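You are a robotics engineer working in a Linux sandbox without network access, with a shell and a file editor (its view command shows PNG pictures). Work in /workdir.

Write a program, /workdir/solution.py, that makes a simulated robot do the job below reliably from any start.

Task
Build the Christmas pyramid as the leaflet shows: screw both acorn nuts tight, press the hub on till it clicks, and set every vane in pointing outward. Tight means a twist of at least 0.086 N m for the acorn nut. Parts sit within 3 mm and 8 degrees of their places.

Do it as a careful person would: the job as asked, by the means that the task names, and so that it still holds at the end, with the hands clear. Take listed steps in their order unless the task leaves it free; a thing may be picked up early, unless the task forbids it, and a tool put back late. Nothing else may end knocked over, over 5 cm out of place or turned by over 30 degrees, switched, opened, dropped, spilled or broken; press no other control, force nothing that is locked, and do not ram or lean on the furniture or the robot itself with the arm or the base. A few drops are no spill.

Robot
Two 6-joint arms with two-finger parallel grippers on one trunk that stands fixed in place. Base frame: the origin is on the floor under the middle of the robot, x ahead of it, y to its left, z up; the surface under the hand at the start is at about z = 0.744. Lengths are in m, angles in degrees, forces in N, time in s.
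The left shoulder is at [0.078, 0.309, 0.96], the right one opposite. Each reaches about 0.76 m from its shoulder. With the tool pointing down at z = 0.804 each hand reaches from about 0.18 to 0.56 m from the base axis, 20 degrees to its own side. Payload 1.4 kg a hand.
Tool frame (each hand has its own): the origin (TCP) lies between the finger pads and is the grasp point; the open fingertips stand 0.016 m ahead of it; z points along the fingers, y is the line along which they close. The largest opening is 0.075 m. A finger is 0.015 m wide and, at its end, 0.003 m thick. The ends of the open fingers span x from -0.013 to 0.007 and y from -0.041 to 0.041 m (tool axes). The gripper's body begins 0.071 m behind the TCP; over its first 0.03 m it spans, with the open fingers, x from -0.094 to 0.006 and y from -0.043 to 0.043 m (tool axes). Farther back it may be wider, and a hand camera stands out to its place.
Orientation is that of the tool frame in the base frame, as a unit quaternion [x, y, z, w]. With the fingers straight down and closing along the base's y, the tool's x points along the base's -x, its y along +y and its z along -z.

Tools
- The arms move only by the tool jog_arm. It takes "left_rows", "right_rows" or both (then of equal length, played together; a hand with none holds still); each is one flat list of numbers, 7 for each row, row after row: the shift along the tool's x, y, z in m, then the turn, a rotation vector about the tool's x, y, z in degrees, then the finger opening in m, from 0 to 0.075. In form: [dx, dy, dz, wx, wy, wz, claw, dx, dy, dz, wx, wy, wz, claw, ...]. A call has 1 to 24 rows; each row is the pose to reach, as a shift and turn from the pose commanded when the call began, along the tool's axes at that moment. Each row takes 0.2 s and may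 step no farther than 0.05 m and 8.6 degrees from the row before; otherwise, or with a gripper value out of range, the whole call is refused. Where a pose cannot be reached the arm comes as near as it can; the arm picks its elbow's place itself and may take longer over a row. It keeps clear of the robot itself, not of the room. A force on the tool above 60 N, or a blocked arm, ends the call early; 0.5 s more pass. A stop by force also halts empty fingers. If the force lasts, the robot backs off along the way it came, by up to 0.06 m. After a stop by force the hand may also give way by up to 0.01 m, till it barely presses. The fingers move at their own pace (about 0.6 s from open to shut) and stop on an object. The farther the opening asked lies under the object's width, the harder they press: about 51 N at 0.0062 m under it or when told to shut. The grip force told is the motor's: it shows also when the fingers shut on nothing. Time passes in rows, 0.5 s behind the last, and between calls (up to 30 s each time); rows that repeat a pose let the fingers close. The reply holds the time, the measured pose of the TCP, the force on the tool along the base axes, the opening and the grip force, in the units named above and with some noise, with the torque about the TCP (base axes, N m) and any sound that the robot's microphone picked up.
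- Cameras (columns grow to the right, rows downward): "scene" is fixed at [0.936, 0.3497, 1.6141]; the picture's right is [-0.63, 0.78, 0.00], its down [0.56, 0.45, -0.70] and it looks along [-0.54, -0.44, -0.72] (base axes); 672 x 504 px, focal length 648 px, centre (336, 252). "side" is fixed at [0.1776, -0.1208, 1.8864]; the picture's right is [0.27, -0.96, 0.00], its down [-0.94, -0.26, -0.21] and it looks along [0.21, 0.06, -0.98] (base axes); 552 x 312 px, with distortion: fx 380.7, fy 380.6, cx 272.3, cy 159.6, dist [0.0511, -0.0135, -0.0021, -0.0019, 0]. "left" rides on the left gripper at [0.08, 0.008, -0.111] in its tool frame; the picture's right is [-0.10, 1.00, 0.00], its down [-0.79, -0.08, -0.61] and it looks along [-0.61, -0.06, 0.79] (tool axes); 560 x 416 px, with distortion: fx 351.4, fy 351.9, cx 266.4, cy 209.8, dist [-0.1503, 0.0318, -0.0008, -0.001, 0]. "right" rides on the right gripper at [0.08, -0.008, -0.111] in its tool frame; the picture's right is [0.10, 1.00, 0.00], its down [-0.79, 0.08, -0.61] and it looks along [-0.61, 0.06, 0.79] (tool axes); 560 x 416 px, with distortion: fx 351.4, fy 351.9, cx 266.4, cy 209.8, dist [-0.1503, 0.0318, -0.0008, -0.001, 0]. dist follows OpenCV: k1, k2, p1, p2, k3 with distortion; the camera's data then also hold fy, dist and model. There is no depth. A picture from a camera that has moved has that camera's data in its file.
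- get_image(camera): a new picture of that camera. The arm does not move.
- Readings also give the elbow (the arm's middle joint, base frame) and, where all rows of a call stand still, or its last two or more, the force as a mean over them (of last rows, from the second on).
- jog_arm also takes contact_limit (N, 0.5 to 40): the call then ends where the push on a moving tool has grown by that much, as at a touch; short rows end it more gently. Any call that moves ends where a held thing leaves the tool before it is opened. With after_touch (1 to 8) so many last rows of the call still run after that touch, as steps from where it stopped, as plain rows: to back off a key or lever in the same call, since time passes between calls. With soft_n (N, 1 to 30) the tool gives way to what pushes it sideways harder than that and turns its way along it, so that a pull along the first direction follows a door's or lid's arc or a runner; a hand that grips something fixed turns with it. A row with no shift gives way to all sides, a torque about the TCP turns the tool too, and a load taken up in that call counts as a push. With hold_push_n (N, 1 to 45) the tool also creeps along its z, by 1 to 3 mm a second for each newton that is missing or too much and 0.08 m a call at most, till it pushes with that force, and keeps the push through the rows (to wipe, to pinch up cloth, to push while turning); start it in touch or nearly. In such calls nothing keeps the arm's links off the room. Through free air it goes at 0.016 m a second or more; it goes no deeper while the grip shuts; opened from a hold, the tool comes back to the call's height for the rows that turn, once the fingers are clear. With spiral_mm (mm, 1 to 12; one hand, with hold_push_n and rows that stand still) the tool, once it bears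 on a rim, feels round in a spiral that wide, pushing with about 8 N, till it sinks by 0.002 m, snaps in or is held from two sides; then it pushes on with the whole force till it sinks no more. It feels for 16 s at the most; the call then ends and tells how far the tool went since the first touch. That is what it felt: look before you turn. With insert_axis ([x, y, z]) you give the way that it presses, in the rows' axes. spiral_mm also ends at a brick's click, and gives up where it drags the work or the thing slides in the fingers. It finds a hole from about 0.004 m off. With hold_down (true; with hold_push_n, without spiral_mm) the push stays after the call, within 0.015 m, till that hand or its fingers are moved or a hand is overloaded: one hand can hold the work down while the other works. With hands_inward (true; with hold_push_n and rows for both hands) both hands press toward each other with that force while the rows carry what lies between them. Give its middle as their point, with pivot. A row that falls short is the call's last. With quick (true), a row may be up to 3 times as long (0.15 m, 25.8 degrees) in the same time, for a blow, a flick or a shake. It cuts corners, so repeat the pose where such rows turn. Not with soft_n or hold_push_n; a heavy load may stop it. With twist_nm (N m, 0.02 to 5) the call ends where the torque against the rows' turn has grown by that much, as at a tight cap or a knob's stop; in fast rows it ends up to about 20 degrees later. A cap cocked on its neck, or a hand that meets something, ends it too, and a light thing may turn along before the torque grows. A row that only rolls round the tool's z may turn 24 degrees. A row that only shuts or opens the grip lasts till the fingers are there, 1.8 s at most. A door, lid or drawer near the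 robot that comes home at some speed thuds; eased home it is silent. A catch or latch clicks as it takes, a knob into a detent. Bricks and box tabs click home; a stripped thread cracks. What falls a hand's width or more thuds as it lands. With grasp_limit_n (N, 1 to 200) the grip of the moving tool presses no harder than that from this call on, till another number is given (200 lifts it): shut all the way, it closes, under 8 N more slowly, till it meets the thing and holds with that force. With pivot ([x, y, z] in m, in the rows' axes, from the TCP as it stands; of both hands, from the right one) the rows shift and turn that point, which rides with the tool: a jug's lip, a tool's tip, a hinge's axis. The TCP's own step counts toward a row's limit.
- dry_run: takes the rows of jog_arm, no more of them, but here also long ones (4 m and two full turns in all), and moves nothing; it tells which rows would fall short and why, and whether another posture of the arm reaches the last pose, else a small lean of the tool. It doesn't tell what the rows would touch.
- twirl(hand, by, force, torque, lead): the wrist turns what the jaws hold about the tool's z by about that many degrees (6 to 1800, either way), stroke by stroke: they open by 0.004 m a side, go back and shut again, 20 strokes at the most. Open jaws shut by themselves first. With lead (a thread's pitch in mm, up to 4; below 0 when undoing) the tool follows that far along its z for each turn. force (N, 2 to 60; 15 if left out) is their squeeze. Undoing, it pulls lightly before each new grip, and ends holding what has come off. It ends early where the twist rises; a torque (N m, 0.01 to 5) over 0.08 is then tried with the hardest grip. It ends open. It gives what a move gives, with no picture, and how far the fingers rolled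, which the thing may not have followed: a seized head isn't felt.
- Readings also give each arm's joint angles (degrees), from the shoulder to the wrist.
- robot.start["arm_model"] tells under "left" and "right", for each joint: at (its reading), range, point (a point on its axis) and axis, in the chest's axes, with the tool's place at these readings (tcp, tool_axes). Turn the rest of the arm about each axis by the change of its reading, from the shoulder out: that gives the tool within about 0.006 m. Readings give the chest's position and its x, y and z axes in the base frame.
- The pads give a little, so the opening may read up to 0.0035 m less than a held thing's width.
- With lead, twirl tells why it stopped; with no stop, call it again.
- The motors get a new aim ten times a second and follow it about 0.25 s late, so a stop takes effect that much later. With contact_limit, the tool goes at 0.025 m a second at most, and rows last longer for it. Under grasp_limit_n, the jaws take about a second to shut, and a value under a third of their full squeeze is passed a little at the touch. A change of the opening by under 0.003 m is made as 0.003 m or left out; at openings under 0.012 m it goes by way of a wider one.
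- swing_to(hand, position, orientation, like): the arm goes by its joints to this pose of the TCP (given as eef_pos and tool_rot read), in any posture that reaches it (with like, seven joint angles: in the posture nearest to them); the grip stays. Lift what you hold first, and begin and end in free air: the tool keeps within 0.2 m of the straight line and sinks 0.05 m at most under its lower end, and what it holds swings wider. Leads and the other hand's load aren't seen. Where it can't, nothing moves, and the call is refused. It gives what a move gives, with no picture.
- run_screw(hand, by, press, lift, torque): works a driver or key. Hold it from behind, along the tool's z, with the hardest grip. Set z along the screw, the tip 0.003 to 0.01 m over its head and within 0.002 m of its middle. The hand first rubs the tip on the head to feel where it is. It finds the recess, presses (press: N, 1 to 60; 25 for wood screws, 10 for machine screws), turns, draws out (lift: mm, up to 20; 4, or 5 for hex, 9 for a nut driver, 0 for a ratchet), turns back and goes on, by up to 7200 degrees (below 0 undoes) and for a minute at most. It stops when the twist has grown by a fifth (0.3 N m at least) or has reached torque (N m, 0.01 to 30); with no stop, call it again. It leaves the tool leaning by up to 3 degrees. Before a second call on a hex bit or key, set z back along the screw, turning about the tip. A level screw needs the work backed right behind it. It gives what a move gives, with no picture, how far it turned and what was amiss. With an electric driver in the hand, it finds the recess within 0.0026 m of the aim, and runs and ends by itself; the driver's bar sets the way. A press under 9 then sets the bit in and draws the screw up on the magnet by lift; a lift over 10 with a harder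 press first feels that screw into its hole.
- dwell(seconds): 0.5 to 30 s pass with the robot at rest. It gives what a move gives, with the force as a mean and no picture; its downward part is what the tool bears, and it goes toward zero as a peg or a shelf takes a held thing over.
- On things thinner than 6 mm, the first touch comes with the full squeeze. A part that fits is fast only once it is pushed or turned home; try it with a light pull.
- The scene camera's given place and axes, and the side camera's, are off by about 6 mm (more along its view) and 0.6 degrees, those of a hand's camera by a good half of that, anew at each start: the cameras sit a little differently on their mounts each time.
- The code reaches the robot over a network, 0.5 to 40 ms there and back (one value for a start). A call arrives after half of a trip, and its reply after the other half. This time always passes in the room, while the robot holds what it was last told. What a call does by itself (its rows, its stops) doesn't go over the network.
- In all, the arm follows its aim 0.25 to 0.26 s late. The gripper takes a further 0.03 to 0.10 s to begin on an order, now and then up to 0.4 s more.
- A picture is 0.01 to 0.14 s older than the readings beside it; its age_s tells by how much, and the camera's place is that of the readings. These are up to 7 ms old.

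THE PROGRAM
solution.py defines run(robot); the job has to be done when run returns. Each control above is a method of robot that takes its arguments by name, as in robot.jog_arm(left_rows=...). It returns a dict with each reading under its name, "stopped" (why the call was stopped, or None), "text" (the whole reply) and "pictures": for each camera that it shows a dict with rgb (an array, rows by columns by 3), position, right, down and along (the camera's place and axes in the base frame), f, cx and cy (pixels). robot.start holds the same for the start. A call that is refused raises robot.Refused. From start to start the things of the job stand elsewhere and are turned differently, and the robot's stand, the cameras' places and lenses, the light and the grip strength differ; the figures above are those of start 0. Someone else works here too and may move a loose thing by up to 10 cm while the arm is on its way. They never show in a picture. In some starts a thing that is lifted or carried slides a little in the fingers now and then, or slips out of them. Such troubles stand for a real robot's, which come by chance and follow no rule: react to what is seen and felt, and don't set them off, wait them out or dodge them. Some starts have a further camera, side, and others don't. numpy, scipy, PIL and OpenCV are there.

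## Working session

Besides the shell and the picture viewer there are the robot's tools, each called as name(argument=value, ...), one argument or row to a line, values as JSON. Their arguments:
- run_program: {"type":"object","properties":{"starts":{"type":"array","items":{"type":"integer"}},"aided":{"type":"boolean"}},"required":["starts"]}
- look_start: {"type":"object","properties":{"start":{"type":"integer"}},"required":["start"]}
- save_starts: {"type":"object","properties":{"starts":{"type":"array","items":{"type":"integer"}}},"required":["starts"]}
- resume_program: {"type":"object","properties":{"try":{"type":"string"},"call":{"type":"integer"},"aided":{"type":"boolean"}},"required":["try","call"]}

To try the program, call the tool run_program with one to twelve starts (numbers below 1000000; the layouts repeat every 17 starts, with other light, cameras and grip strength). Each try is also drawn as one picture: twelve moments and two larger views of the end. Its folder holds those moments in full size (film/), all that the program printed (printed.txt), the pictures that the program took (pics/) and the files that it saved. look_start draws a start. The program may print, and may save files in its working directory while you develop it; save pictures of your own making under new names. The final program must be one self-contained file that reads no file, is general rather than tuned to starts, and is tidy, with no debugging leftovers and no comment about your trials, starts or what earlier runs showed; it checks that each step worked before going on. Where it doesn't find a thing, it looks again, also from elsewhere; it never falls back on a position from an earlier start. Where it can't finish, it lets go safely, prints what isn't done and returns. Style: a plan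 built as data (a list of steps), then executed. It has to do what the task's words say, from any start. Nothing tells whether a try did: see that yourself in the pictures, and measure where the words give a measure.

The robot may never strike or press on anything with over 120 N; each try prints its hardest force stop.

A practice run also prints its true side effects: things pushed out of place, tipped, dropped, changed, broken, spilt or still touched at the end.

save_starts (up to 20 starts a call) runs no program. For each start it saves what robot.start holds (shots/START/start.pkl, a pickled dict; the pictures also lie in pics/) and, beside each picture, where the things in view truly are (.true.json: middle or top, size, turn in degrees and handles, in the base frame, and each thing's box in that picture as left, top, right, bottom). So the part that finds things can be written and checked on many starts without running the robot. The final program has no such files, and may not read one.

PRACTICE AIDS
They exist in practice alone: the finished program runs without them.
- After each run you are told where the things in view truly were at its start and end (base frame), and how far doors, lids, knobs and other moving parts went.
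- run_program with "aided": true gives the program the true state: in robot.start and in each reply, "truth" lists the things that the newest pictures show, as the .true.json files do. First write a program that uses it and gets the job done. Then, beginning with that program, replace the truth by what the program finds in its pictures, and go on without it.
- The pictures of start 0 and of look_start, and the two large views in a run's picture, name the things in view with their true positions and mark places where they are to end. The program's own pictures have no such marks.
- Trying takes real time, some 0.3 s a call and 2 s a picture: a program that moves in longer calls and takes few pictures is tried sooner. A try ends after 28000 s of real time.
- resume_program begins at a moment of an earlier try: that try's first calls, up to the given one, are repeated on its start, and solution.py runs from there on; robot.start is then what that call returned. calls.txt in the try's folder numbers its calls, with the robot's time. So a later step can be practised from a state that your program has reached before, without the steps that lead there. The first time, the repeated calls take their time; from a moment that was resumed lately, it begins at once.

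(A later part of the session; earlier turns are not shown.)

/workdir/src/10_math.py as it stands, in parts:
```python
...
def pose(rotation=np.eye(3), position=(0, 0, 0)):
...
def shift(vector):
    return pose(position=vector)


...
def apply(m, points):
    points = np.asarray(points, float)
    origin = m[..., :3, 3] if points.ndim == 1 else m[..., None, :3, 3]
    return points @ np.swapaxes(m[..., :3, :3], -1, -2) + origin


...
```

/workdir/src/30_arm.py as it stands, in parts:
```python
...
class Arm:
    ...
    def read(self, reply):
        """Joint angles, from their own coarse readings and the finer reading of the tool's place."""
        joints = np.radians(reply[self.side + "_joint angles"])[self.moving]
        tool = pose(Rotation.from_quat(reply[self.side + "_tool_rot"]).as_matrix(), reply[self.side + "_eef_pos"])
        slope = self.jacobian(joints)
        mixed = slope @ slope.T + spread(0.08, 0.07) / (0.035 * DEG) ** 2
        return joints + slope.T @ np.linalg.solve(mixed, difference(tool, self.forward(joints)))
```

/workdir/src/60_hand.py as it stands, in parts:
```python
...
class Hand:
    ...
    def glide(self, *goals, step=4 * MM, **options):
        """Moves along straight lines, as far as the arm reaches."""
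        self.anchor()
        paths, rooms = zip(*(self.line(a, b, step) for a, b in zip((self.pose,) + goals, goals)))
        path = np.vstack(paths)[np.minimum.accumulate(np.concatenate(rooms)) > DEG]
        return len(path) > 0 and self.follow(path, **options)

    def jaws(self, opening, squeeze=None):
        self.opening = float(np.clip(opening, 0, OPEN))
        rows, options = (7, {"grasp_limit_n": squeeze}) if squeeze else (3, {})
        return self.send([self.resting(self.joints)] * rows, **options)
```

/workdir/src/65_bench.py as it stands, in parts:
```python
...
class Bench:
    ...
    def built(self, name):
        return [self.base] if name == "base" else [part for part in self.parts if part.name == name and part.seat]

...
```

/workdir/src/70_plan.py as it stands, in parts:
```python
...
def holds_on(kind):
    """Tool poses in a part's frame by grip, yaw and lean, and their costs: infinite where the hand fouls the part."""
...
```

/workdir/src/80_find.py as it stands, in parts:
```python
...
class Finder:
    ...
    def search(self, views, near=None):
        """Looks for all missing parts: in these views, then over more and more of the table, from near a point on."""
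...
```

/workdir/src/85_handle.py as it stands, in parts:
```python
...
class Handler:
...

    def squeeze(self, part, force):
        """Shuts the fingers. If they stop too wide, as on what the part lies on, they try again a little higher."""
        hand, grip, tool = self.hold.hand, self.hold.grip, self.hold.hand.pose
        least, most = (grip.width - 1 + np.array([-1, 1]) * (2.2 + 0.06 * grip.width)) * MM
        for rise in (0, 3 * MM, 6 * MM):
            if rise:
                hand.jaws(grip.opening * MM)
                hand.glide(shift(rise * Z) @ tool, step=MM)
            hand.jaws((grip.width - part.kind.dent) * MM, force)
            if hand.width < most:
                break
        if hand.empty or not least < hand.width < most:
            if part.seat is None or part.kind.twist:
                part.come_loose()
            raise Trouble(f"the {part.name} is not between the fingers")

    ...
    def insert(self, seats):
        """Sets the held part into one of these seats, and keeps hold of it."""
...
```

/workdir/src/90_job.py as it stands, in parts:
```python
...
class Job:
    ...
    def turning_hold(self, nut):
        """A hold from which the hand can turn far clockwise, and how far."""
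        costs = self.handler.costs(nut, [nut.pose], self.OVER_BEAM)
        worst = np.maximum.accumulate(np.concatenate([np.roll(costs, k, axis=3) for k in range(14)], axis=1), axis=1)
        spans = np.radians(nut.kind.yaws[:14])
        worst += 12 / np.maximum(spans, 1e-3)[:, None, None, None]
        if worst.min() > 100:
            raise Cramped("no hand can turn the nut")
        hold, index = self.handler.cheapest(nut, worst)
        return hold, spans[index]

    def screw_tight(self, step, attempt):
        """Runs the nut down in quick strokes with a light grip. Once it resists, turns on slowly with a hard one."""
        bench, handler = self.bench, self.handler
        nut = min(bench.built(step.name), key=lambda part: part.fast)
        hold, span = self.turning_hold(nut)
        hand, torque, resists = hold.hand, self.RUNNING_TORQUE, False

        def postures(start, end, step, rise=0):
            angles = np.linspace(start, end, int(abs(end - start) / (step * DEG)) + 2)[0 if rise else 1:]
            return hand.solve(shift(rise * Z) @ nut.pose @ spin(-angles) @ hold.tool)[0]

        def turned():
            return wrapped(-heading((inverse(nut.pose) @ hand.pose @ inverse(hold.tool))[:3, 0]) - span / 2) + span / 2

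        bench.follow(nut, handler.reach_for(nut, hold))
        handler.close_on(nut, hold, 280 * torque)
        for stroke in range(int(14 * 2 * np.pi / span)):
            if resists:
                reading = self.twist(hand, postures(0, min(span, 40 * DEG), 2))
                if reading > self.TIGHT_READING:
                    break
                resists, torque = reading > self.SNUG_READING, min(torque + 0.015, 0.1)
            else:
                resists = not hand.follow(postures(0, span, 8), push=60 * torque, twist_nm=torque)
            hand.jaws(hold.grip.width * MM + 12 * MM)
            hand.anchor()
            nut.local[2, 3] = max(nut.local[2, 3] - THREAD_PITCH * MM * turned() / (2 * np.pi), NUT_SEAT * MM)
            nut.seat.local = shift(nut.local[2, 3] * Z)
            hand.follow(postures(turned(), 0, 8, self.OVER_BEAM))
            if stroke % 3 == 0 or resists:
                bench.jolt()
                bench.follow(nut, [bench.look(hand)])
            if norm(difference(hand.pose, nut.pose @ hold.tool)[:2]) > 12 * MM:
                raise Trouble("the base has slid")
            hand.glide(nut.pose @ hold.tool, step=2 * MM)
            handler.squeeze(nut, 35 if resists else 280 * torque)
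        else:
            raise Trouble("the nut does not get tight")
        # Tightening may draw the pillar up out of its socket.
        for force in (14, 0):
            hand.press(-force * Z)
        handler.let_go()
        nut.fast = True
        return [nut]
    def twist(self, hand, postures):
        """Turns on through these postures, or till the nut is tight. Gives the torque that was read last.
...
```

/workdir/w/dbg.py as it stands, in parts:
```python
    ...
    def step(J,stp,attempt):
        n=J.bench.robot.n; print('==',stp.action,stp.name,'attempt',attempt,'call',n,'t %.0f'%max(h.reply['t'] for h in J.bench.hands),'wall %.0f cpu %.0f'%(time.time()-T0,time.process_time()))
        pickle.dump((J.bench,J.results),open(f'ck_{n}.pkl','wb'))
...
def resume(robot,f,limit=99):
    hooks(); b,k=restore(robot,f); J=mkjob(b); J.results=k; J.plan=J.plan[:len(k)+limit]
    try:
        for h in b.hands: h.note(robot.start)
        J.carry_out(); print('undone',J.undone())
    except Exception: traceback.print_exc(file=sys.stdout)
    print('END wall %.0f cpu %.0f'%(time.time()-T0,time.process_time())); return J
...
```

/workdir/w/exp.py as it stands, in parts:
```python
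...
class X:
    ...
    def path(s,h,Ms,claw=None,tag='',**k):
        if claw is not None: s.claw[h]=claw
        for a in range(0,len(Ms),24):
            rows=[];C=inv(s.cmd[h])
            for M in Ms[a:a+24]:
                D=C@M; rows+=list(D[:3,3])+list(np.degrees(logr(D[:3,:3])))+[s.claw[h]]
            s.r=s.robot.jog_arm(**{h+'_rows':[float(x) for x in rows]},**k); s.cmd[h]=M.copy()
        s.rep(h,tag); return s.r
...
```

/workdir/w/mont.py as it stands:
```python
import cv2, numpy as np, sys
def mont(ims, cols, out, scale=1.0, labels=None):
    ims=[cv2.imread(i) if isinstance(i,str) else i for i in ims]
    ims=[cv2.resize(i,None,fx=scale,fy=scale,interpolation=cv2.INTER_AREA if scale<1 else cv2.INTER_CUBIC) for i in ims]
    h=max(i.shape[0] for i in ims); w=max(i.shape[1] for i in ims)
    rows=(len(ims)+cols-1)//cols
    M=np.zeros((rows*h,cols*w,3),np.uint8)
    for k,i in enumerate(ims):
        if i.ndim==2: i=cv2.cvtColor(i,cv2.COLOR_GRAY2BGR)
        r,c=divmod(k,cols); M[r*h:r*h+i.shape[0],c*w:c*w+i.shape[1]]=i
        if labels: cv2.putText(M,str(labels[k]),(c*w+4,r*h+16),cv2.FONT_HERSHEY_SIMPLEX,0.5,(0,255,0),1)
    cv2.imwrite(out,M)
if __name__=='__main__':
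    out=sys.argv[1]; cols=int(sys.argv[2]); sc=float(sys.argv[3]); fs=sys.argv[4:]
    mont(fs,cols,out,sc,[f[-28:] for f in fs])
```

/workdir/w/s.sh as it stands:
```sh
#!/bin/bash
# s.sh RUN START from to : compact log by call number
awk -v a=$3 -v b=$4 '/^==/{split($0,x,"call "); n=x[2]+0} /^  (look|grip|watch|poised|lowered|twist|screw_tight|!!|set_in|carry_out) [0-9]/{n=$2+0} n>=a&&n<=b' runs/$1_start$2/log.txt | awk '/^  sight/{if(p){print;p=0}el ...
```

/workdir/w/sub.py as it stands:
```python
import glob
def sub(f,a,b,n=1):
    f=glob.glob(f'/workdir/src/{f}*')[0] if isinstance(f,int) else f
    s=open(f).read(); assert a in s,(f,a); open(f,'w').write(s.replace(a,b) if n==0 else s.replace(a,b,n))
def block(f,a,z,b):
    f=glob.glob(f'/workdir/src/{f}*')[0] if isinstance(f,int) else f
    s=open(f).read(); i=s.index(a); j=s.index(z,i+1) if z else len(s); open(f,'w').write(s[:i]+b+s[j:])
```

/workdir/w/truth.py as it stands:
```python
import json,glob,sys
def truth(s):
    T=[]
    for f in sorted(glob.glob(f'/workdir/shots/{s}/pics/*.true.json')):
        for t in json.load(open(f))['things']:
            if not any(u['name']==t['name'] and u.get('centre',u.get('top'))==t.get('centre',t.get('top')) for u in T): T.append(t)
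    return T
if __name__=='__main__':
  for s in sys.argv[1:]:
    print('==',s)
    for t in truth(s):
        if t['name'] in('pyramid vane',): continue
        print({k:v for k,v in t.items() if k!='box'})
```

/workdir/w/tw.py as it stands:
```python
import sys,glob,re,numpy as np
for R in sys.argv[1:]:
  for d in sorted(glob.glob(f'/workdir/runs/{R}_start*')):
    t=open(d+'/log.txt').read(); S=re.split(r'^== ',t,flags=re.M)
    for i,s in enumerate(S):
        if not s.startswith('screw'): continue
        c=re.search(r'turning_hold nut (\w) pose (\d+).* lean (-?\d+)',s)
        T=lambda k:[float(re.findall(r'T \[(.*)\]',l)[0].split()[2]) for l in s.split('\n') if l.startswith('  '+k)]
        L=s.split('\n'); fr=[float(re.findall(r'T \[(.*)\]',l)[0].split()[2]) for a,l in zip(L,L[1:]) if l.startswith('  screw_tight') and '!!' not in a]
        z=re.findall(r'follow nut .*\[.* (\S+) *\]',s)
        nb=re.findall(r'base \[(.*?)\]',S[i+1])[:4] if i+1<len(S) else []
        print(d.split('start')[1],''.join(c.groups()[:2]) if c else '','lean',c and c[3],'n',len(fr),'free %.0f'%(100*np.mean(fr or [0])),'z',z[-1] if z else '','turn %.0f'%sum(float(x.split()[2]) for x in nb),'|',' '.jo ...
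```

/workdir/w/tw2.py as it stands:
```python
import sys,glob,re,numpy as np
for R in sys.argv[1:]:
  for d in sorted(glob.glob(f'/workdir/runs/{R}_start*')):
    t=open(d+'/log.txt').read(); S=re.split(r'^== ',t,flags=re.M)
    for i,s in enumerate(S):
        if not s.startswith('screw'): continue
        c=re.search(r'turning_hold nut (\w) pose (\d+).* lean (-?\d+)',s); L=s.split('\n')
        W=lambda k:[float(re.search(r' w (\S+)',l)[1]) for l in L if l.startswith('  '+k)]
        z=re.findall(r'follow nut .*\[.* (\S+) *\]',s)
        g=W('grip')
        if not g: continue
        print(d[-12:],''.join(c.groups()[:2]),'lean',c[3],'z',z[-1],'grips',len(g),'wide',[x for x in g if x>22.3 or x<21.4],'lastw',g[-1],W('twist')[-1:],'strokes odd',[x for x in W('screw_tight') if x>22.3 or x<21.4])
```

View /workdir/w/a.png

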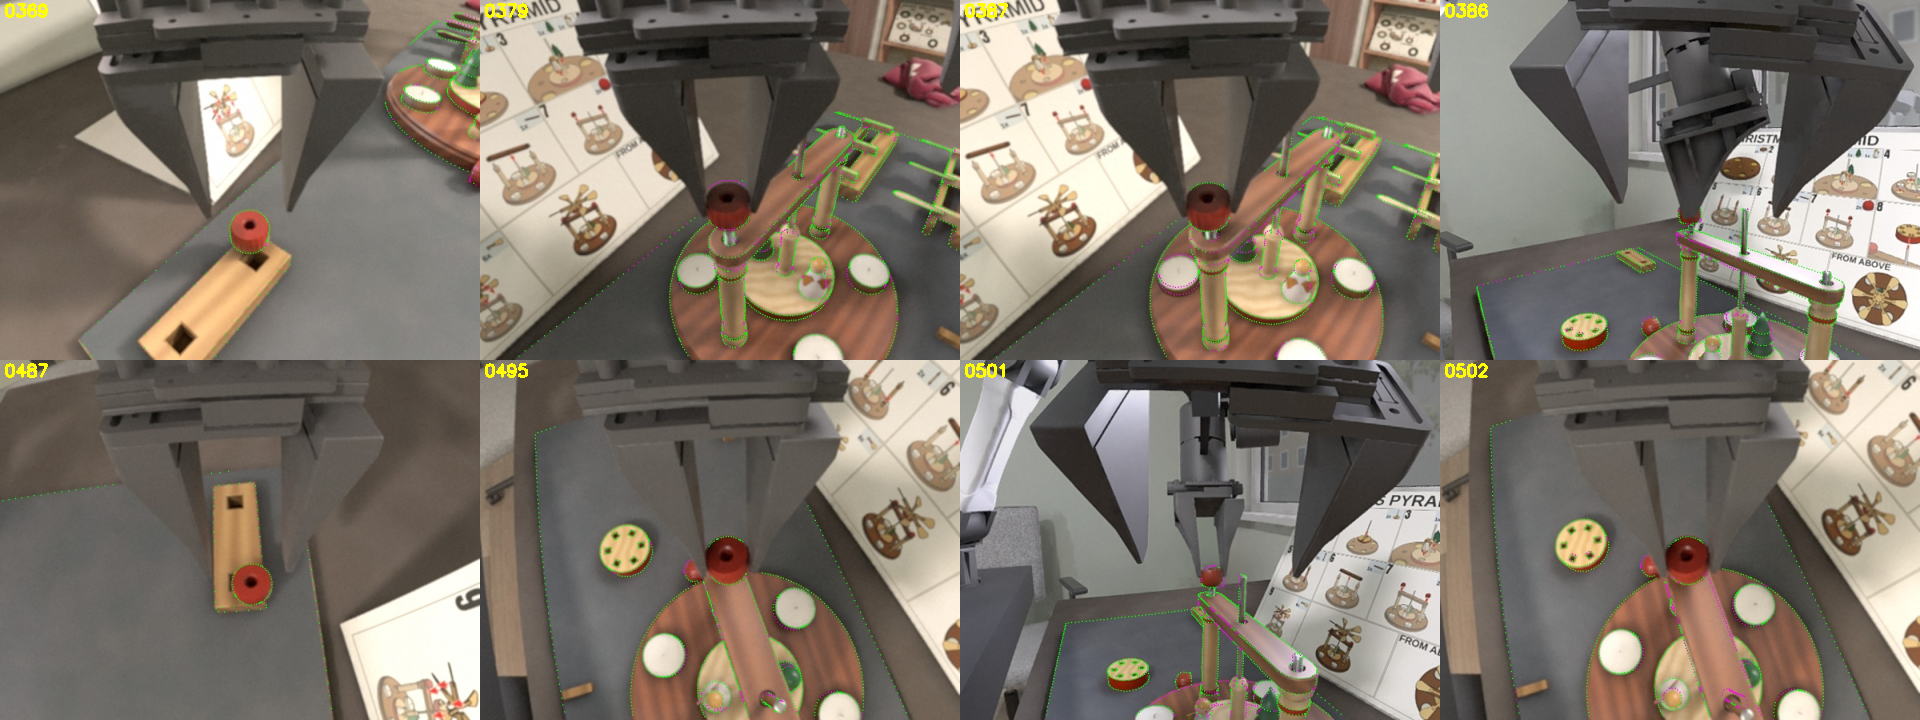

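```bash
cd /workdir; X="look" W=120 bash w/s.sh 058 150 559 790 | cut -c1-110 | grep -v "follow pill\|sight\|twist [0-9]\|grip [0-9]" | head -60; ls runs/058_start150/o0[5-9]*.jpg | tr '\n' ' ' | sed 's/runs.058_start150.//g'
```

```text
 poised 559 [-0.1 0.3 -0.3 0 0.1 0]
 lowered 562 False [1.1 -1.8 4.6 -0.9 -0.3 0.1] w 22.1
 SITS NOT [0.3 -3.3 5.3 -2.3 0.2 0]
 poised 572 [0 0.3 0.8 0.1 0 0]
 lowered 575 False [1.7 -1.8 3.9 -0.6 -0.6 0] w 22.1
 SITS NOT [3.1 -2.8 5.1 -0.9 0.4 0]
 poised 584 [0.4 0.4 -0.1 0 0 0]
 lowered 587 False [0.1 -2.1 4.4 -0.8 -0.2 -0.1] w 22.0
 SITS NOT [1.1 -2.5 5.3 -2.3 0.7 0]
set in nut: the nut does not go in
 put_down [97. 294. 20] [0.1 -0.12 0.99]
== set in nut attempt 5 call 599 t 1225
 inspect nut [97. 294. 20] tilt 9
 examine 0.56 nut [91. 297. 22.] tilt 138
 examine 0.66 nut [85. 302. 30] tilt 133
 pick nut q 0.71 99 [-0.1 0 -0.1 -0.5 -0.8 1.6]
 jaws 608 w 21.8
 put_down [89. 352. 26.] [0.08 0.98 -0.19]
 inspect nut [89. 352. 26.] tilt 101
 examine 0.67 nut [89. 353. 26.] tilt 100
 examine 0.67 nut [89. 353. 26.] tilt 100
 pick nut q 0.77 60 [0 -0.4 0 -1.4 0.1 -0.1]
 jaws 625 w 31.5
 jaws 628 w 21.8
 watch 632 2 angle 62 dist 395
 poised 638 [0.2 0.1 -0.6 0.1 0.1 0.1]
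 lowered 640 True [0.5 -0.3 1.5 0 0 0.1] w 21.8
 sits [0.1 0.1 0.3 -0.1 -0.2 0]
 wind 644 j6 -14.5 w 21.8
 still_there nut q 0.82 60 [0.1 -0.3 0 -0.1 0.2 0]
== screw tight nut attempt 0 call 647 t 1350
 follow nut [-0.1 0.3 -0.2 0 0 0] [-0.1 -0.1 139.6]
 jaws 655 w 22.1
 screw_tight 657 j6 93.6 w 22.1
 follow nut [-0.3 0.3 0.1 0 0 0] [-0.4 0.3 139.2]
 screw_tight 665 j6 94.2 w 22.0
 screw_tight 672 j6 94.0 w 22.0
 screw_tight 679 j6 94.2 w 22.3
 follow nut [-0.1 0 0.1 0 0 0] [-0.5 0.3 137.7]
 screw_tight 687 j6 94.2 w 22.0
 screw_tight 694 j6 94.2 w 21.8
 screw_tight 701 j6 94.4 w 22.1
 follow nut [0.4 0 0.1 0 0 0] [-0.2 0.3 136.1]
 screw_tight 709 j6 94.2 w 22.1
 screw_tight 716 j6 94.0 w 22.0
 screw_tight 723 j6 94.1 w 22.1
 follow nut [-0.3 -0.1 0.1 0 0 0] [-0.5 0.2 134.6]
 !! 730 jog_arm ['stopped in row 17 (right hand): the torque grew by the amount asked; the commanded pose is n
 screw_tight 730 j6 26.3 w 22.0
 follow nut [0.1 -0.1 0.1 0 0 0] [-0.4 0.2 134.3]
== set in nut attempt 0 call 759 t 1608
 inspect nut [-23. 144. 12.] tilt 87
 examine 0.71 nut [-3. 135. 12.] tilt 89
 pick nut q 0.84 83 [0.5 0 -0.2 0.6 2.1 -1.]
 jaws 781 w 21.8
 watch 786 2 angle 111 dist 307
 poised 790 [0.1 0 0.7 0.1 0.1 0]
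o0501.jpg o0502.jpg o0504.jpg o0505.jpg o0506.jpg o0507.jpg o0513.jpg o0514.jpg o0516.jpg o0517.jpg o0518.jpg o0519.jpg o0527.jpg o0528.jpg o0530.jpg o0531.jpg o0532.jpg o0533.jpg o0538.jpg o0539.jpg o0541.jpg o0542.jpg o0543.jpg o0544.jpg o0551.jpg o0552.jpg o0554.jpg o0555.jpg o0556.jpg o0557.jpg o0563.jpg o0564.jpg o0566.jpg o0567.jpg o0568.jpg o0569.jpg o0576.jpg o0577.jpg o0579.jpg o0580.jpg o0581.jpg o0582.jpg o0588.jpg o0589.jpg o0591.jpg o0592.jpg o0596.jpg o0601.jpg o0603.jpg o0605.jpg o0612.jpg o0618.jpg o0620.jpg o0622.jpg o0633.jpg o0634.jpg o0641.jpg o0642.jpg o0647.jpg o0652.jpg o0661.jpg o0683.jpg o0705.jpg o0727.jpg o0734.jpg o0770.jpg o0773.jpg o0778.jpg o0787.jpg o0788.jpg o0793.jpg o0794.jpg o0800.jpg o0803.jpg o0812.jpg o0834.jpg o0856.jpg o0878.jpg o0885.jpg o0905.jpg o0914.jpg o0915.jpg o0922.jpg o0923.jpg o0926.jpg o0927.jpg o0932.jpg o0940.jpg o0941.jpg o0949.jpg o0950.jpg o0953.jpg o0954.jpg o0958.jpg o0967.jpg o0968.jpg o0976.jpg o0977.jpg o0980.jpg o0981.jpg o0986.jpg o0994.jpg o0995.jpg 
```

```bash
cd /workdir; cat src/80_find.py
```

```text
# ---------------------------------------------------------------------------
# Finding the kit and its loose parts.
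# ---------------------------------------------------------------------------

def grid(xs, ys, step, z=0.0):
    return np.stack(np.meshgrid(np.arange(*xs, step), np.arange(*ys, step), z, indexing="ij"), axis=-1)[:, :, 0]


def all_ways(step):
    """Turns that point the z axis every way, about a step apart."""
    return [spin(yaw) @ pose(rot(tilt * Y)) for tilt in np.arange(0, np.pi + step / 2, step)
            for yaw in np.linspace(0, 2 * np.pi, int(2 * np.pi * abs(np.sin(tilt)) / step) + 1, endpoint=False)]


def peaks(values, window, count):
    """Indices of the highest local maxima of a map."""
    values = values.astype(np.float32)
    found = np.argwhere((values >= cv2.dilate(values, np.ones((window, window), np.uint8))) & (values > 0))
    return tuple(found[np.argsort(-values[tuple(found.T)])[:count]].T)


# Where to look: x and y on the board (mm), distance (m), steepness and swing (degrees).
FIRST_LOOKS = {"right": [(-30, -120, 0.36, 60, 0), (0, 0, 0.3, 50, 20)], "left": [(0, 90, 0.38, 60, 0)]}
SWEEPS = [[(-80, 190, 0.32, 75, -20), (20, 300, 0.32, 65, -30), (-70, 370, 0.32, 75, 20), (40, 380, 0.32, 60, 10)],
          [(60, 470, 0.32, 60, -20), (-120, 470, 0.32, 70, -20), (-170, 290, 0.32, 80, 0), (-150, 110, 0.32, 70, 20),
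           (90, 190, 0.34, 60, 20)],
          [(-120, -30, 0.32, 70, -20), (80, -80, 0.34, 60, -20), (-70, -200, 0.32, 70, 20), (60, -300, 0.32, 60, 0),
           (-90, -380, 0.32, 70, -20)]]


class Finder:
    CERTAIN, LIKELY, POSSIBLE = 0.63, 0.54, 0.42
    CELL = 0.09

    def __init__(self, bench, planner):
        self.bench, self.planner = bench, planner

    # The kit, from the fixed cameras.

    def kit_guesses(self, view, things):
        """Looks for the base's round rim, then turns the rest of the kit about it."""
        places = grid((0.2, 0.8), (-0.4, 0.4), 8 * MM, TABLE_HEIGHT + BOARD_THICKNESS * MM)
        rim, tangents = Rim((0, 0, BASE_TOP), BASE_RADIUS).edges(Z, 16 * MM)
        places = places[peaks(view.matches(places[:, :, None] + rim, tangents, 2.5).mean(axis=-1), 7, 8)]
        guesses = []
        for place in places:
            self.bench.kit.local = shift(place)
            outlines = [Outline(view, thing, things, 8) for thing in things]
            points = np.vstack([apply(o.thing.local, o.points) for o in outlines])
            tangents = np.vstack([o.tangents for o in outlines])
            turns = spin(np.radians(np.arange(-30, 31, 1.5)))
            poses = shift(place + grid((-0.008, 0.01), (-0.008, 0.01), 0.008).reshape(-1, 1, 3)) @ turns
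            scores = view.matches(apply(poses, points), apply(turns, tangents), 2.0).sum(axis=-1) / (len(points) + 30)
            guesses.append((scores.max() - np.median(scores), poses.reshape(-1, 4, 4)[np.argmax(scores)]))
        return [guess for _, guess in sorted(guesses, key=lambda entry: -entry[0])[:2]]

    def fit_kit(self, pictures):
        """Fits the kit to the fixed cameras' pictures. Tells whether it is there."""
        bench = self.bench
        views = [View(picture, Node(camera_pose(picture), spread(7, 0.5)), bench.robot_nodes() + [bench.trunk])
                 for picture in pictures]
        things, found = [bench.tray, bench.base] + bench.parts, []
        bench.kit.cov = spread((15, 15, 9), (0, 0, 1.5))
        for guess in [guess for view in views for guess in self.kit_guesses(view, things)]:
            bench.kit.local = guess
            fit = Fit(views, things, [bench.kit] + [view.camera for view in views], things)
            fit.search(200, 8).search(20, 3).refine()
            found.append((fit.quality, bench.kit.local))
            fit.undo()
            if fit.quality > 0.6:
                break
        quality, bench.kit.local = max(found, key=lambda entry: entry[0], default=(0, np.eye(4)))
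        return quality > 0.5

    def find_kit(self):
        robot = self.bench.robot
        names = [name for name in robot.start["pictures"] if name not in HANDS]
        if not self.fit_kit([robot.start["pictures"][name] for name in names]):
            self.bench.kit.local = shift(-Z)
            for hand in self.bench.hands:
                hand.glide(shift(0.05 * Z) @ hand.pose, step=12 * MM)
                self.planner.park(hand)
            if not self.fit_kit([robot.get_image(camera=name)["pictures"][name] for name in names]):
                raise Trouble("the kit is nowhere to be seen")

    # Loose parts, in views that are at hand.

    def bare(self, view):
        """Which pixels show the table, the board or the base, away from all that is known to be there."""
        bench = self.bench
        coarse = grid((4, view.size[0] + 4), (4, view.size[1] + 4), 8)[..., :2]
        rays, height = view.rays(coarse), view.camera.position[2] - bench.kit.position[2] - MM
        ends = view.camera.position + rays * height / np.maximum(-rays[:, 2:], 0.25)
        known = view.blockers + [thing for thing in bench.things if thing is not bench.base]
        bare = (view.visible(ends, known) & (rays[:, 2] < -0.35)).reshape(coarse.shape[:2])
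        bare = np.kron(bare.T, np.ones((8, 8), np.uint8))[:view.size[1], :view.size[0]]
        rims = view.pixels(apply(bench.base.pose, Outline(view, bench.base, []).points))[0].astype(int)
        bare[rims[:, 1], rims[:, 0]] = 0
        return cv2.erode(bare, np.ones((13, 13), np.uint8))

    def seeds(self, patch, views, bares):
        """Places where the views agree on a patch of this paint and size."""
        bench, step = self.bench, 4 * MM
        places = apply(bench.kit.pose, grid((-0.25, 0.18), (-0.56, 0.6), step))
        places[..., 2] = bench.floor(places) + 13 * MM
        total, count = np.zeros(places.shape[:2]), np.zeros(places.shape[:2])
        for view, bare in zip(views, bares):
            pixels, seen = view.pixels(places)
            columns, rows = pixels[seen].astype(int).T
            if patch.paint:
                signs = view.painted(patch.paint) * bare
            else:
                signs = view.ringed(bare, patch.radius * MM, places[..., 2].mean())
            total[seen] += signs[rows, columns]
            count[seen] += 0.3 + 0.7 * bare[rows, columns]
        total, count = (cv2.GaussianBlur(a, (0, 0), 0.25 * patch.radius * MM / step) for a in (total, count))
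        return places[peaks(total / (count + 0.7) - 0.03, 7, 14)]

    def lies(self, part, seed, views):
        """The likeliest ways for a part to rest with its patch near the seed: standing, lying and leaning."""
        kind, bench = part.kind, self.bench
        own = spin(np.radians(np.arange(0, 360 / kind.folds, 12) if kind.folds else [0]))
        yaws = spin(np.radians(np.arange(0, 360, 30 if part.shape.radius < 0.05 else 12)))
        lying = [yaw @ tilted(rest) for rest in kind.rests if rest != UPSIDE_DOWN for yaw in yaws]
        groups = [(own, 1), (lying, 2)] + [([tilted(UPSIDE_DOWN)], 1)] * (UPSIDE_DOWN in kind.rests)
        downhill = bench.downhill(seed, kind.patch.radius * MM + 4 * MM)
        if downhill is not None:
            leaning = [pose(rot(np.cross(Z, downhill) * tilt * DEG)) @ turn for tilt in (15, 25, 35) for turn in own]
            groups.append((leaning, 1))
        reach = max(8, 0.3 * kind.patch.radius) * MM
        shifts, likeliest = grid((-reach, reach + MM), (-reach, reach + MM), 2.6 * MM).reshape(-1, 1, 3), []
        for turns, count in groups:
            found = []
            for turn in turns:
                where, scores = bench.landed(part.shape, shift(seed) @ turn @ inverse(at(*kind.patch.point))), 0
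                for view in views:
                    eye = apply(inverse(where), view.camera.position)
                    points, tangents = part.shape.edges(eye, part.shape.radius / 9)
                    scores += view.matches(apply(where, points) + shifts, apply(turn, tangents), 2.0).mean(axis=1)
                found.append((scores.max(), shift(shifts[np.argmax(scores), 0]) @ where))
            likeliest += [where for _, where in sorted(found, key=lambda entry: -entry[0])[:count]]
        return likeliest

    def tumbles(self, part, centre, views, novelties):
        """Poses of a part, turned any way at all and with its middle in a cell round a point, and their scores."""
        shape, steps, shifts, found = part.shape, np.arange(-self.CELL / 2, self.CELL / 2, 3.5 * MM), [], []
        places = np.stack(np.meshgrid(steps, steps, steps), axis=-1).reshape(-1, 3)
        for view in views:
            moves = 3 * np.round((view.pixels(centre + places)[0] - view.pixels(centre)[0]) / 3).astype(int)
            shifts.append(np.unique(moves @ [1, view.size[0]], return_inverse=True))
        rolls = np.eye(4)
        if part.kind.turns == 1:
            longest = np.eye(3)[np.argmax(np.ptp(shape.corners, axis=0))]
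            rolls = spin(np.radians(np.arange(0, 360, 30))) @ pose(tilt_onto(longest, Z))
        for turn in (np.array(all_ways(12 * DEG))[:, None] @ rolls).reshape(-1, 4, 4):
            where, scores = shift(centre) @ turn @ shift(-shape.centre), 0
            for view, novelty, (offsets, index) in zip(views, novelties, shifts):
                eye = apply(inverse(where), view.camera.position)
                points, tangents = shape.edges(eye, shape.radius / 7)
                pixels, _, bins = view.strokes(apply(where, points), apply(turn, tangents))
                cells = bins * view.size.prod() + np.round(pixels).astype(int) @ [1, view.size[0]]
                lengths = np.sqrt(np.maximum(1 - (tangents @ unit(eye)) ** 2, 0))
                scores = scores + (lengths @ (novelty.take(cells[:, None] + offsets, mode="clip") - 0.35))[index]
            bottoms = places[:, 2] + apply(where, shape.corners)[:, 2].min()
            scores[bottoms < self.bench.kit.position[2] - 18 * MM] = -np.inf
            found.append((scores.max(), shift(places[np.argmax(scores)]) @ where))
        return found

    def rummage(self, part, views):
        """A part that fell may lean on anything. Moves it to where it best explains the edges left over."""
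        bench, middle, found = self.bench, part.middle, [(0, part.pose)]
        novelties, around = [view.novelty(bench.things, 3) for view in views], bench.things + [bench.table]
        heights = np.arange(bench.floor(middle) - 10 * MM, middle[2], self.CELL) + self.CELL / 2
        corners = itertools.product((-self.CELL / 2, self.CELL / 2), repeat=2)
        cells = [np.r_[middle[:2] + corner, height] for corner in corners for height in heights]
        tumbles = [entry for cell in cells for entry in self.tumbles(part, cell, views, novelties)]
        for _, part.local in sorted(tumbles, key=lambda entry: -entry[0])[:60]:
            carried = lever(part.position - part.middle)
            fit = bench.measure(part, views, carried @ spread(4, 8) @ carried.T, tries=16)
            if abs(self.planner.gaps_to(around, apply(part.pose, part.dots), 0.0).min()) < 6 * MM:
                found.append((fit.evidence, part.local))
        _, part.local = max(found, key=lambda entry: entry[0])

    def examine(self, name, seed, views, guesses=()):
        """The part of this kind that best explains the edges round a seed, and how well it does."""
        bench, part = self.bench, Part(name, shift(seed))
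        probes = seed + grid((-0.012, 0.013), (-0.012, 0.013), 0.012).reshape(-1, 3)
        worth = [view.visible(probes, view.blockers + bench.things).mean() / norm(view.camera.position - seed)
                 for view in views]
        views = [views[k] for k in np.argsort(worth)[::-1][:3] if worth[k] > 0]
        if not views:
            return 0.0, part

        def fitted(where, cov, bonus):
            part.local = where
            fit = bench.measure(part, views, cov, tries=16)
            merit = fit.quality * fit.count / (fit.count + 10) + bonus
            return fit.evidence + (bonus - part.kind.grain) * fit.count, merit, part.local, 3 * fit.covariance(part)

        found = [fitted(at(0, 0, 0.7) @ where, spread((4, 4, 0.4), (0.4, 0.4, 5)), 0.01) if where[2, 2] > 0.995
                 else fitted(where, spread((4, 4, 2), (5, 5, 12)), -0.01) for where in self.lies(part, seed, views)]
        found += [fitted(where, spread(3, 3), -0.04) for where in guesses]
        _, merit, where, _ = max(found, key=lambda entry: entry[0])
        if merit > 0.3:
            centre = np.array(part.kind.patch.point) * MM
            for turn in all_ways(30 * DEG) if part.kind.nests else [pose(where[:3, :3])]:
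                tumbled, carried = shift(apply(where, centre)) @ turn @ shift(-centre), lever(-apply(turn, centre))
                found.append(fitted(tumbled, carried @ spread(3, 11) @ carried.T, -0.06))
        _, merit, where, cov = max(found, key=lambda entry: entry[0])
        if part.kind.turns > 1 and merit > self.POSSIBLE:
            rolled = where @ spin(np.linspace(0, 2 * np.pi / part.kind.turns, 30, endpoint=False))
            where = max((fitted(each, spread(1, 0.5), 0) for each in rolled), key=lambda entry: entry[0])[2]
        part.local, part.cov = where, cov
        if part.kind.two_sided and part.tilt > 90 * DEG:
            part.local = part.local @ shift(2 * part.shape.centre) @ tilted(UPSIDE_DOWN)
        if not part.kind.folds:
            part.local = part.local @ spin(heading(part.local[2, :3]))
        inside = self.planner.gaps_to(bench.parts + [bench.leaflet], apply(part.pose, part.dots), 0.0) < -MM
        return merit * (inside.mean() < 0.15), part

    def spot(self, views):
        """Adds the missing parts that these views show, and looks closer at what may be one."""
        bench, doubtful, bares = self.bench, [], [self.bare(view) for view in views]
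        for name, kind in KINDS.items():
            for seed in self.seeds(kind.patch, views, bares) if bench.missing(name) else ():
                if bench.missing(name):
                    merit, part = self.examine(name, seed, views)
                    if merit > self.CERTAIN:
                        part.sure = part.tilt < 2 * DEG and name != "nut"
                        bench.parts.append(part)
                    elif merit > self.POSSIBLE:
                        doubtful.append((merit, part))
        for _, part in sorted(doubtful, key=lambda entry: -entry[0]):
            if bench.missing(part.name) and all(norm(part.middle - other.middle) > 18 * MM for other in bench.parts):
                bench.parts.append(part)
                self.inspect(part)

    # Going to look.

    def view_of(self, target, distance, steep, swing, hands=None):
        """A view of the target from the hand that gets the best one, as a list."""
        options = [(hand, *self.planner.viewpoint(hand, target, distance, steep, swing))
                   for hand in hands or self.bench.hands]
        hand, tool, cost = min(options, key=lambda option: option[2] + 20 * norm(target - option[0].arm.foot))
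        if cost == np.inf:
            return []
        hand.opening = OPEN
        with contextlib.suppress(Trouble):
            self.planner.go(hand, tool)
        return [self.bench.look(hand)]

    def sweep(self, stops, hands=None):
        return [view for x, y, *how in stops
                for view in self.view_of(apply(self.bench.kit.pose, [x * MM, y * MM, 0]), *how, hands)]

    def inspect(self, part):
        """Looks at a loose part from two sides, and strikes it off if it is not there. Gives the views."""
        bench, known, drops = self.bench, part, np.arange(0, 0.4, 2 * MM)
        bench.parts.remove(part)
        dots = apply(part.pose, part.dots) - drops[:, None, None] * Z
        drop = drops[np.argmax(self.planner.gaps_to(bench.things + [bench.table], dots, 0.0).min(axis=1) < 5 * MM)]
        part = Part(part.name, shift(-drop * Z) @ part.pose)
        bench.parts.append(part)
        views = [view for how in ((45, -40), (62, 40))
                 for view in self.view_of(part.patch, 0.21 + 1.2 * part.shape.radius, *how)]
        bench.parts.remove(part)
        merit, found = self.examine(part.name, part.patch, views, [part.pose])
        if views and merit < self.CERTAIN + 0.05:
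            self.rummage(part, views)
            better, tumbled = self.examine(part.name, part.patch, views, [part.pose])
            if better > max(merit, self.LIKELY) + 0.06:
                merit, found = better, tumbled
        if merit > self.LIKELY:
            unmoved = norm(found.middle - known.middle) < 6 * MM and angle_between(found.axis, known.axis) < 15 * DEG
            found.sure, found.tried = True, known.tried * unmoved
            bench.parts.append(found)
        return views

    def search(self, views, near=None):
        """Looks for all missing parts: in these views, then over more and more of the table, from near a point on."""
        sweeps = SWEEPS
        if near is not None:
            near = apply(inverse(self.bench.kit.pose), near)[:2] / MM
            sweeps = sorted(SWEEPS, key=lambda stops: norm(np.array(stops)[:, :2] - near).min())
        for stops in [[]] + sweeps:
            if any(self.bench.missing(name) for name in KINDS):
                views = views[-2:] + self.sweep(stops)
                self.spot(views)

    def find_shelf(self):
        """The robot's shelf may all but overhang the kit, so it pays to know its edge, and keep just off it."""
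        bench, guess = self.bench, self.bench.trunk.local
        edge = np.array([0.19, bench.kit.position[1], 0.79])
        views = [view for hand, swing in zip(bench.hands, (10, 40))
                 for view in self.view_of(edge, 0.26, 55, swing, [hand])]
        bench.trunk.local = np.eye(4)
        fit = bench.measure(bench.trunk, views, spread((10, 0, 5), (0, 0, 0.7)), tries=300)
        margin = at(np.interp(fit.quality, (0.45, 0.7), (10, 4)), 0, 4)
        bench.trunk.local = margin @ bench.trunk.local if fit.quality > 0.45 and fit.count > 30 else guess

    def survey(self):
        """Finds the kit, lets each hand learn where it is from it, and finds the loose parts."""
        left, right = self.bench.hands
        self.find_kit()
        self.sweep(FIRST_LOOKS["right"], [right])
        self.spot(self.sweep(FIRST_LOOKS["left"] + SWEEPS[0], [left]))
        self.find_shelf()
        self.search([])
```

```bash
cd /workdir; cat > w/e134.py <<'EOF'
from sub import *
sub(85,'''    def squeeze(self, part, force):''','''    def squeeze(self, part, force, widest=np.inf):''')
sub(85,'''        least, most = (grip.width - 1 + np.array([-1, 1]) * (2.2 + 0.06 * grip.width)) * MM
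''','''        least, most = np.minimum((grip.width - 1 + np.array([-1, 1]) * (2.2 + 0.06 * grip.width)) * MM, widest)
''')
sub(60,'''    def jaws(self,''','''    def settle(self, goal):
        """Glides to a pose, and again while friction leaves the tool too high or too low."""
        for _ in range(4):
            self.glide(goal, step=2 * MM)
            if abs(self.pose[2, 3] - goal[2, 3]) < 1.5 * MM:
                break

    def jaws(self,''')
sub(90,'''        """A hold from which the hand can turn far clockwise, and how far."""''','''        """A hold with the fingertips clear of the beam, from which the hand can turn far clockwise, and how far."""''')
sub(90,'''        return hold, spans[index]
''','''        lowest = np.min(apply(hold.tool, FINGER_BALLS[:, :3])[:, 2] - FINGER_BALLS[:, 3])
        return hold._replace(tool=shift(np.clip(4 * MM - lowest, 0, 3 * MM) * Z) @ hold.tool), spans[index]
''')
block(90,"    def screw_tight(self","        def postures(",'''    def screw_tight(self, step, attempt):
        """Runs the nut down in quick strokes with a light grip. Once it resists, turns on slowly with a hard one.

        Fingers that catch on the beam meet resistance too. So the jaws must read the nut's own width, and the nut
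        must prove tight in two grips running, or in more as long as it seems not to have come all the way down.
        """
        bench, handler = self.bench, self.handler
        nut = min(bench.built(step.name), key=lambda part: part.fast)
        hold, span = self.turning_hold(nut)
        hand, torque, resists, proofs = hold.hand, self.RUNNING_TORQUE, False, 0

''')
block(90,"        for stroke in range(int(14","                resists, torque =",'''        widest = hand.width + 0.7 * MM
        for stroke in range(int(14 * 2 * np.pi / span)):
            if resists:
                reading = self.twist(hand, postures(0, min(span, 40 * DEG), 2))
                proofs = proofs + 1 if reading > self.TIGHT_READING else 0
                if proofs >= 2 + 2 * int(nut.local[2, 3] / MM - NUT_SEAT):
                    break
''')
sub(90,'''            hand.glide(nut.pose @ hold.tool, step=2 * MM)
            handler.squeeze(nut, 35 if resists else 280 * torque)''','''            hand.settle(nut.pose @ hold.tool)
            handler.squeeze(nut, 35 if resists else 280 * torque, widest)''')
EOF
cd w; python e134.py; cat > t_low.py <<'EOF'
from harness import *
k=KINDS['nut']; T=holds_on(k)[0][0,0]
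for l,t in zip(LEANS,T):
    if abs(l)<70: print(l, round(np.min(apply(t,FINGER_BALLS[:,:3])[:,2]-FINGER_BALLS[:,3])/MM,1),end=' | ')
EOF
python t_low.py; grep -h "^== screw" ../runs/058_start149/log.txt ../runs/058_start157/log.txt ../runs/055_start1{37,40,44,45}/log.txt
```

```text
-68 -54.6 | -62 -45.5 | -58 -39.2 | -54 -32.6 | -50 -25.9 | -46 -19.1 | -42 -12.2 | -35 0.1 | -28 3.0 | -21 3.2 | -14 3.4 | -7 3.8 | 0 4.2 | 7 3.5 | 14 2.9 | 21 2.5 | 28 2.1 | 35 1.8 | 42 1.6 | 46 1.6 | 50 1.5 | 54 1.6 | 58 1.6 | 62 1.7 | 68 1.9 | == screw tight nut attempt 0 call 388 t 832 wall 1111 cpu 82
== screw tight nut attempt 0 call 556 t 1108 wall 1663 cpu 88
== screw tight nut attempt 0 call 383 t 848 wall 1155 cpu 93
== screw tight nut attempt 0 call 507 t 1142 wall 1747 cpu 100
== screw tight nut attempt 0 call 393 t 901 wall 1087 cpu 87
== screw tight nut attempt 0 call 589 t 1285 wall 1821 cpu 95
== screw tight nut attempt 0 call 403 t 839 wall 1130 cpu 76
== screw tight nut attempt 0 call 554 t 1169 wall 1752 cpu 84
== screw tight nut attempt 0 call 373 t 794 wall 1010 cpu 76
== screw tight nut attempt 0 call 596 t 1183 wall 1718 cpu 84
== screw tight nut attempt 0 call 431 t 970 wall 1151 cpu 94
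== screw tight nut attempt 0 call 611 t 1396 wall 1873 cpu 119
```

```bash
cd /workdir; cat > w/tw3.py <<'EOF'
import sys,glob,re,numpy as np
A=[]
for R in sys.argv[1:]:
  for d in sorted(glob.glob(f'/workdir/runs/{R}_start*')):
    t=open(d+'/log.txt').read(); S=re.split(r'^== ',t,flags=re.M)
    for i,s in enumerate(S):
        if not s.startswith('screw'): continue
        c=re.search(r'turning_hold nut (\w) pose (\d+).* lean (-?\d+)',s)
        for l in s.split('\n'):
            if l.startswith('  grip'):
                v=[float(x) for x in re.search(r'\[(.*?)\]',l)[1].split()]; A.append((int(d.split('start')[1]),int(c[3]),v[2],float(re.search(r' w (\S+)',l)[1])))
A=np.array(A); B=A[A[:,1]>20]
print(len(B),np.percentile(B[:,2],[1,5,25,50,75,95,99])); C=A[A[:,1]<=20]
if len(C): print(len(C),np.percentile(C[:,2],[1,5,25,50,75,95,99]))
print(A[A[:,3]>22.45].tolist()); print(A[A[:,3]<21.5].tolist()); print(A[A[:,2]>4].tolist())
EOF
python w/tw3.py 055 058; cat > solution.py <<'EOF'
import sys; sys.path.insert(0,'/workdir/w')
import dbg
def run(robot): dbg.resume(robot,'058_start149/ck_388.pkl',1)
EOF
```

```text
377 [-4.216 -2.74  -0.8    0.4    1.5    3.42   4.6  ]
338 [-2.689 -2.1   -0.7    0.1    0.9    2.4    3.626]
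[[137.0, 35.0, -3.5, 24.5], [140.0, 35.0, -1.1, 24.0], [140.0, 42.0, -3.8, 24.0], [140.0, 42.0, -4.9, 24.4], [140.0, 42.0, -2.0, 23.6], [144.0, 42.0, -3.2, 24.0], [144.0, 42.0, -2.9, 24.3], [144.0, 42.0, -2.7, 24.3], [144.0, 35.0, -2.2, 22.5], [145.0, 42.0, -6.2, 24.3], [145.0, 42.0, -2.2, 24.0], [145.0, 42.0, -1.5, 23.8], [145.0, 42.0, -1.6, 23.8], [149.0, 28.0, -3.1, 24.5], [157.0, 42.0, -3.4, 23.8], [157.0, 42.0, -3.1, 24.8]]
[]
[[138.0, 42.0, 8.7, 22.0], [140.0, 42.0, 4.3, 22.0], [142.0, 46.0, 4.3, 21.8], [143.0, 7.0, 4.1, 22.1], [144.0, 42.0, 4.6, 21.9], [146.0, 28.0, 4.2, 22.0], [159.0, 58.0, 7.7, 22.1], [159.0, 58.0, 4.3, 22.1], [154.0, 35.0, 4.8, 22.4], [157.0, 42.0, 4.6, 21.6], [157.0, 42.0, 4.5, 22.0]]
```

resume_program(
  try="058_start149",
  call=388,
)

```text
start 149: the program ran to its end; ended at 869 s after 14 calls; force stops 0; side effects: py nut1 is still touched; picture: runs/059_start149/film.png
truly, at the start (base frame, m): carousel with spindle middle [0.539, 0.122, 0.832], turned 91.0 degrees; turned angel middle [0.377, 0.259, 0.778], turned 55.0 degrees; turned spruce middle [0.43, 0.252, 0.778], turned 178.0 degrees; turned pillar middle [0.56, 0.195, 0.827], turned -93.0 degrees; turned pillar middle [0.563, 0.255, 0.827], turned -93.0 degrees; cross beam middle [0.295, -0.091, 0.767], turned -93.0 degrees; pyramid vane middle [0.496, -0.282, 0.78], turned -3.0 degrees; pyramid vane middle [0.491, -0.362, 0.78], turned -3.0 degrees; pyramid vane middle [0.487, -0.442, 0.78], turned -3.0 degrees; pyramid vane middle [0.346, -0.274, 0.78], turned -3.0 degrees; pyramid vane middle [0.342, -0.354, 0.78], turned -3.0 degrees; pyramid vane middle [0.337, -0.434, 0.78], turned -3.0 degrees; wax tea light middle [0.327, 0.057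, 0.762], turned -93.0 degrees; wax tea light middle [0.315, 0.254, 0.762], turned -76.0 degrees; wax tea light middle [0.531, 0.316, 0.75], turned 89.0 degrees; wax tea light middle [0.356, 0.322, 0.756], turned 46.0 degrees
truly, at the end (base frame, m): carousel with spindle middle [0.454, -0.1, 0.853], turned -149.0 degrees; turned angel middle [0.438, -0.074, 0.802], turned 65.0 degrees; turned spruce middle [0.47, -0.126, 0.802], turned 87.0 degrees; turned pillar middle [0.45, -0.174, 0.831], turned -93.0 degrees; turned pillar middle [0.457, -0.026, 0.831], turned -96.0 degrees; cross beam middle [0.453, -0.1, 0.889], turned -93.0 degrees; pyramid vane middle [0.496, -0.282, 0.78], turned -3.0 degrees; pyramid vane middle [0.491, -0.362, 0.78], turned -3.0 degrees; pyramid vane middle [0.487, -0.442, 0.78], turned -3.0 degrees; pyramid vane middle [0.346, -0.274, 0.78], turned -3.0 degrees; pyramid vane middle [0.342, -0.354, 0.78], turned -3.0 degrees; pyramid vane middle [0.337, -0.434, 0.78], turned -3.0 degrees; wax tea light middle [0.516, -0.154, 0.774], turned -138.0 degrees; wax tea light middle [0.521, -0.052, 0.774], turned -33.0 degrees; wax tea light middle [0.391, -0.045, 0.774], turned 62.0 degrees; wax tea light middle [0.385, -0.147, 0.774], turned -67.0 degrees
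```

```bash
cd /workdir; python w/tw.py 059; python w/tw2.py 059; python w/tw3.py 059; grep -v "^  look" runs/059_start149/log.txt | sed 's/  */ /g' | cut -c1-110 | tail -32
```

```text
149 R10 lean 28 n 1 free 3 z 139.7 turn 0 |  0
059_start149 R10 lean 28 z 139.7 grips 1 wide [] lastw 22.1 [] strokes odd []
1 [-2. -2. -2. -2. -2. -2. -2.]
[]
[]
[]
== screw tight nut attempt 0 call 388 t 832 wall 990 cpu 1
 choose turning_hold nut R pose 10 grip 0 yaw 90 lean 28 cost 5.6
 follow nut [-0.5 0.6 0.2 -0. 0. -0. ] [ -0.3 0.5 139.9]
 jaws 396 w 22.1 g 11.6 F [ 0.3 -0.2 -0.3] T [ 0. -0.01 -0.01]
 grip 396 [-0.7 -1. -2. -0.1 0.4 0.1] w 22.1 g 11.6 F [ 0.3 -0.2 -0.3] T [ 0. -0.01 -0.01]
 screw_tight 397 j6 82.7 w 22.1 g 11.6 F [-1.3 -1.3 0.5] T [ 0. -0.05 0.03]
 follow nut [-0.2 0.1 0.2 0. -0. -0. ] [ -0.5 0.6 139.7]
Traceback (most recent call last):
 File "/workdir/w/dbg.py", line 75, in resume
 J.carry_out(); print('undone',J.undone())
 ~~~~~~~~~~~^^
 File "/workdir/src/90_job.py", line 60, in carry_out
 self.results[number] = actions[step.action](step, attempts[number])
 ~~~~~~~~~~~~~~~~~~~~^^^^^^^^^^^^^^^^^^^^^^^^
 File "/workdir/w/dbg.py", line 36, in g
 r=f(s,*a,**k)
 File "/workdir/src/90_job.py", line 280, in screw_tight
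 handler.squeeze(nut, 35 if resists else 280 * torque, widest)
 ~~~~~~~~~~~~~~~^^^^^^^^^^^^^^^^^^^^^^^^^^^^^^^^^^^^^^^^^^^^^^
 File "/workdir/w/dbg.py", line 37, in g
 if after: after(r,s,*a,**k)
 ~~~~~^^^^^^^^^^^^
TypeError: hooks.<locals>.<lambda>() takes 4 positional arguments but 5 were given
END wall 1044 cpu 2
```

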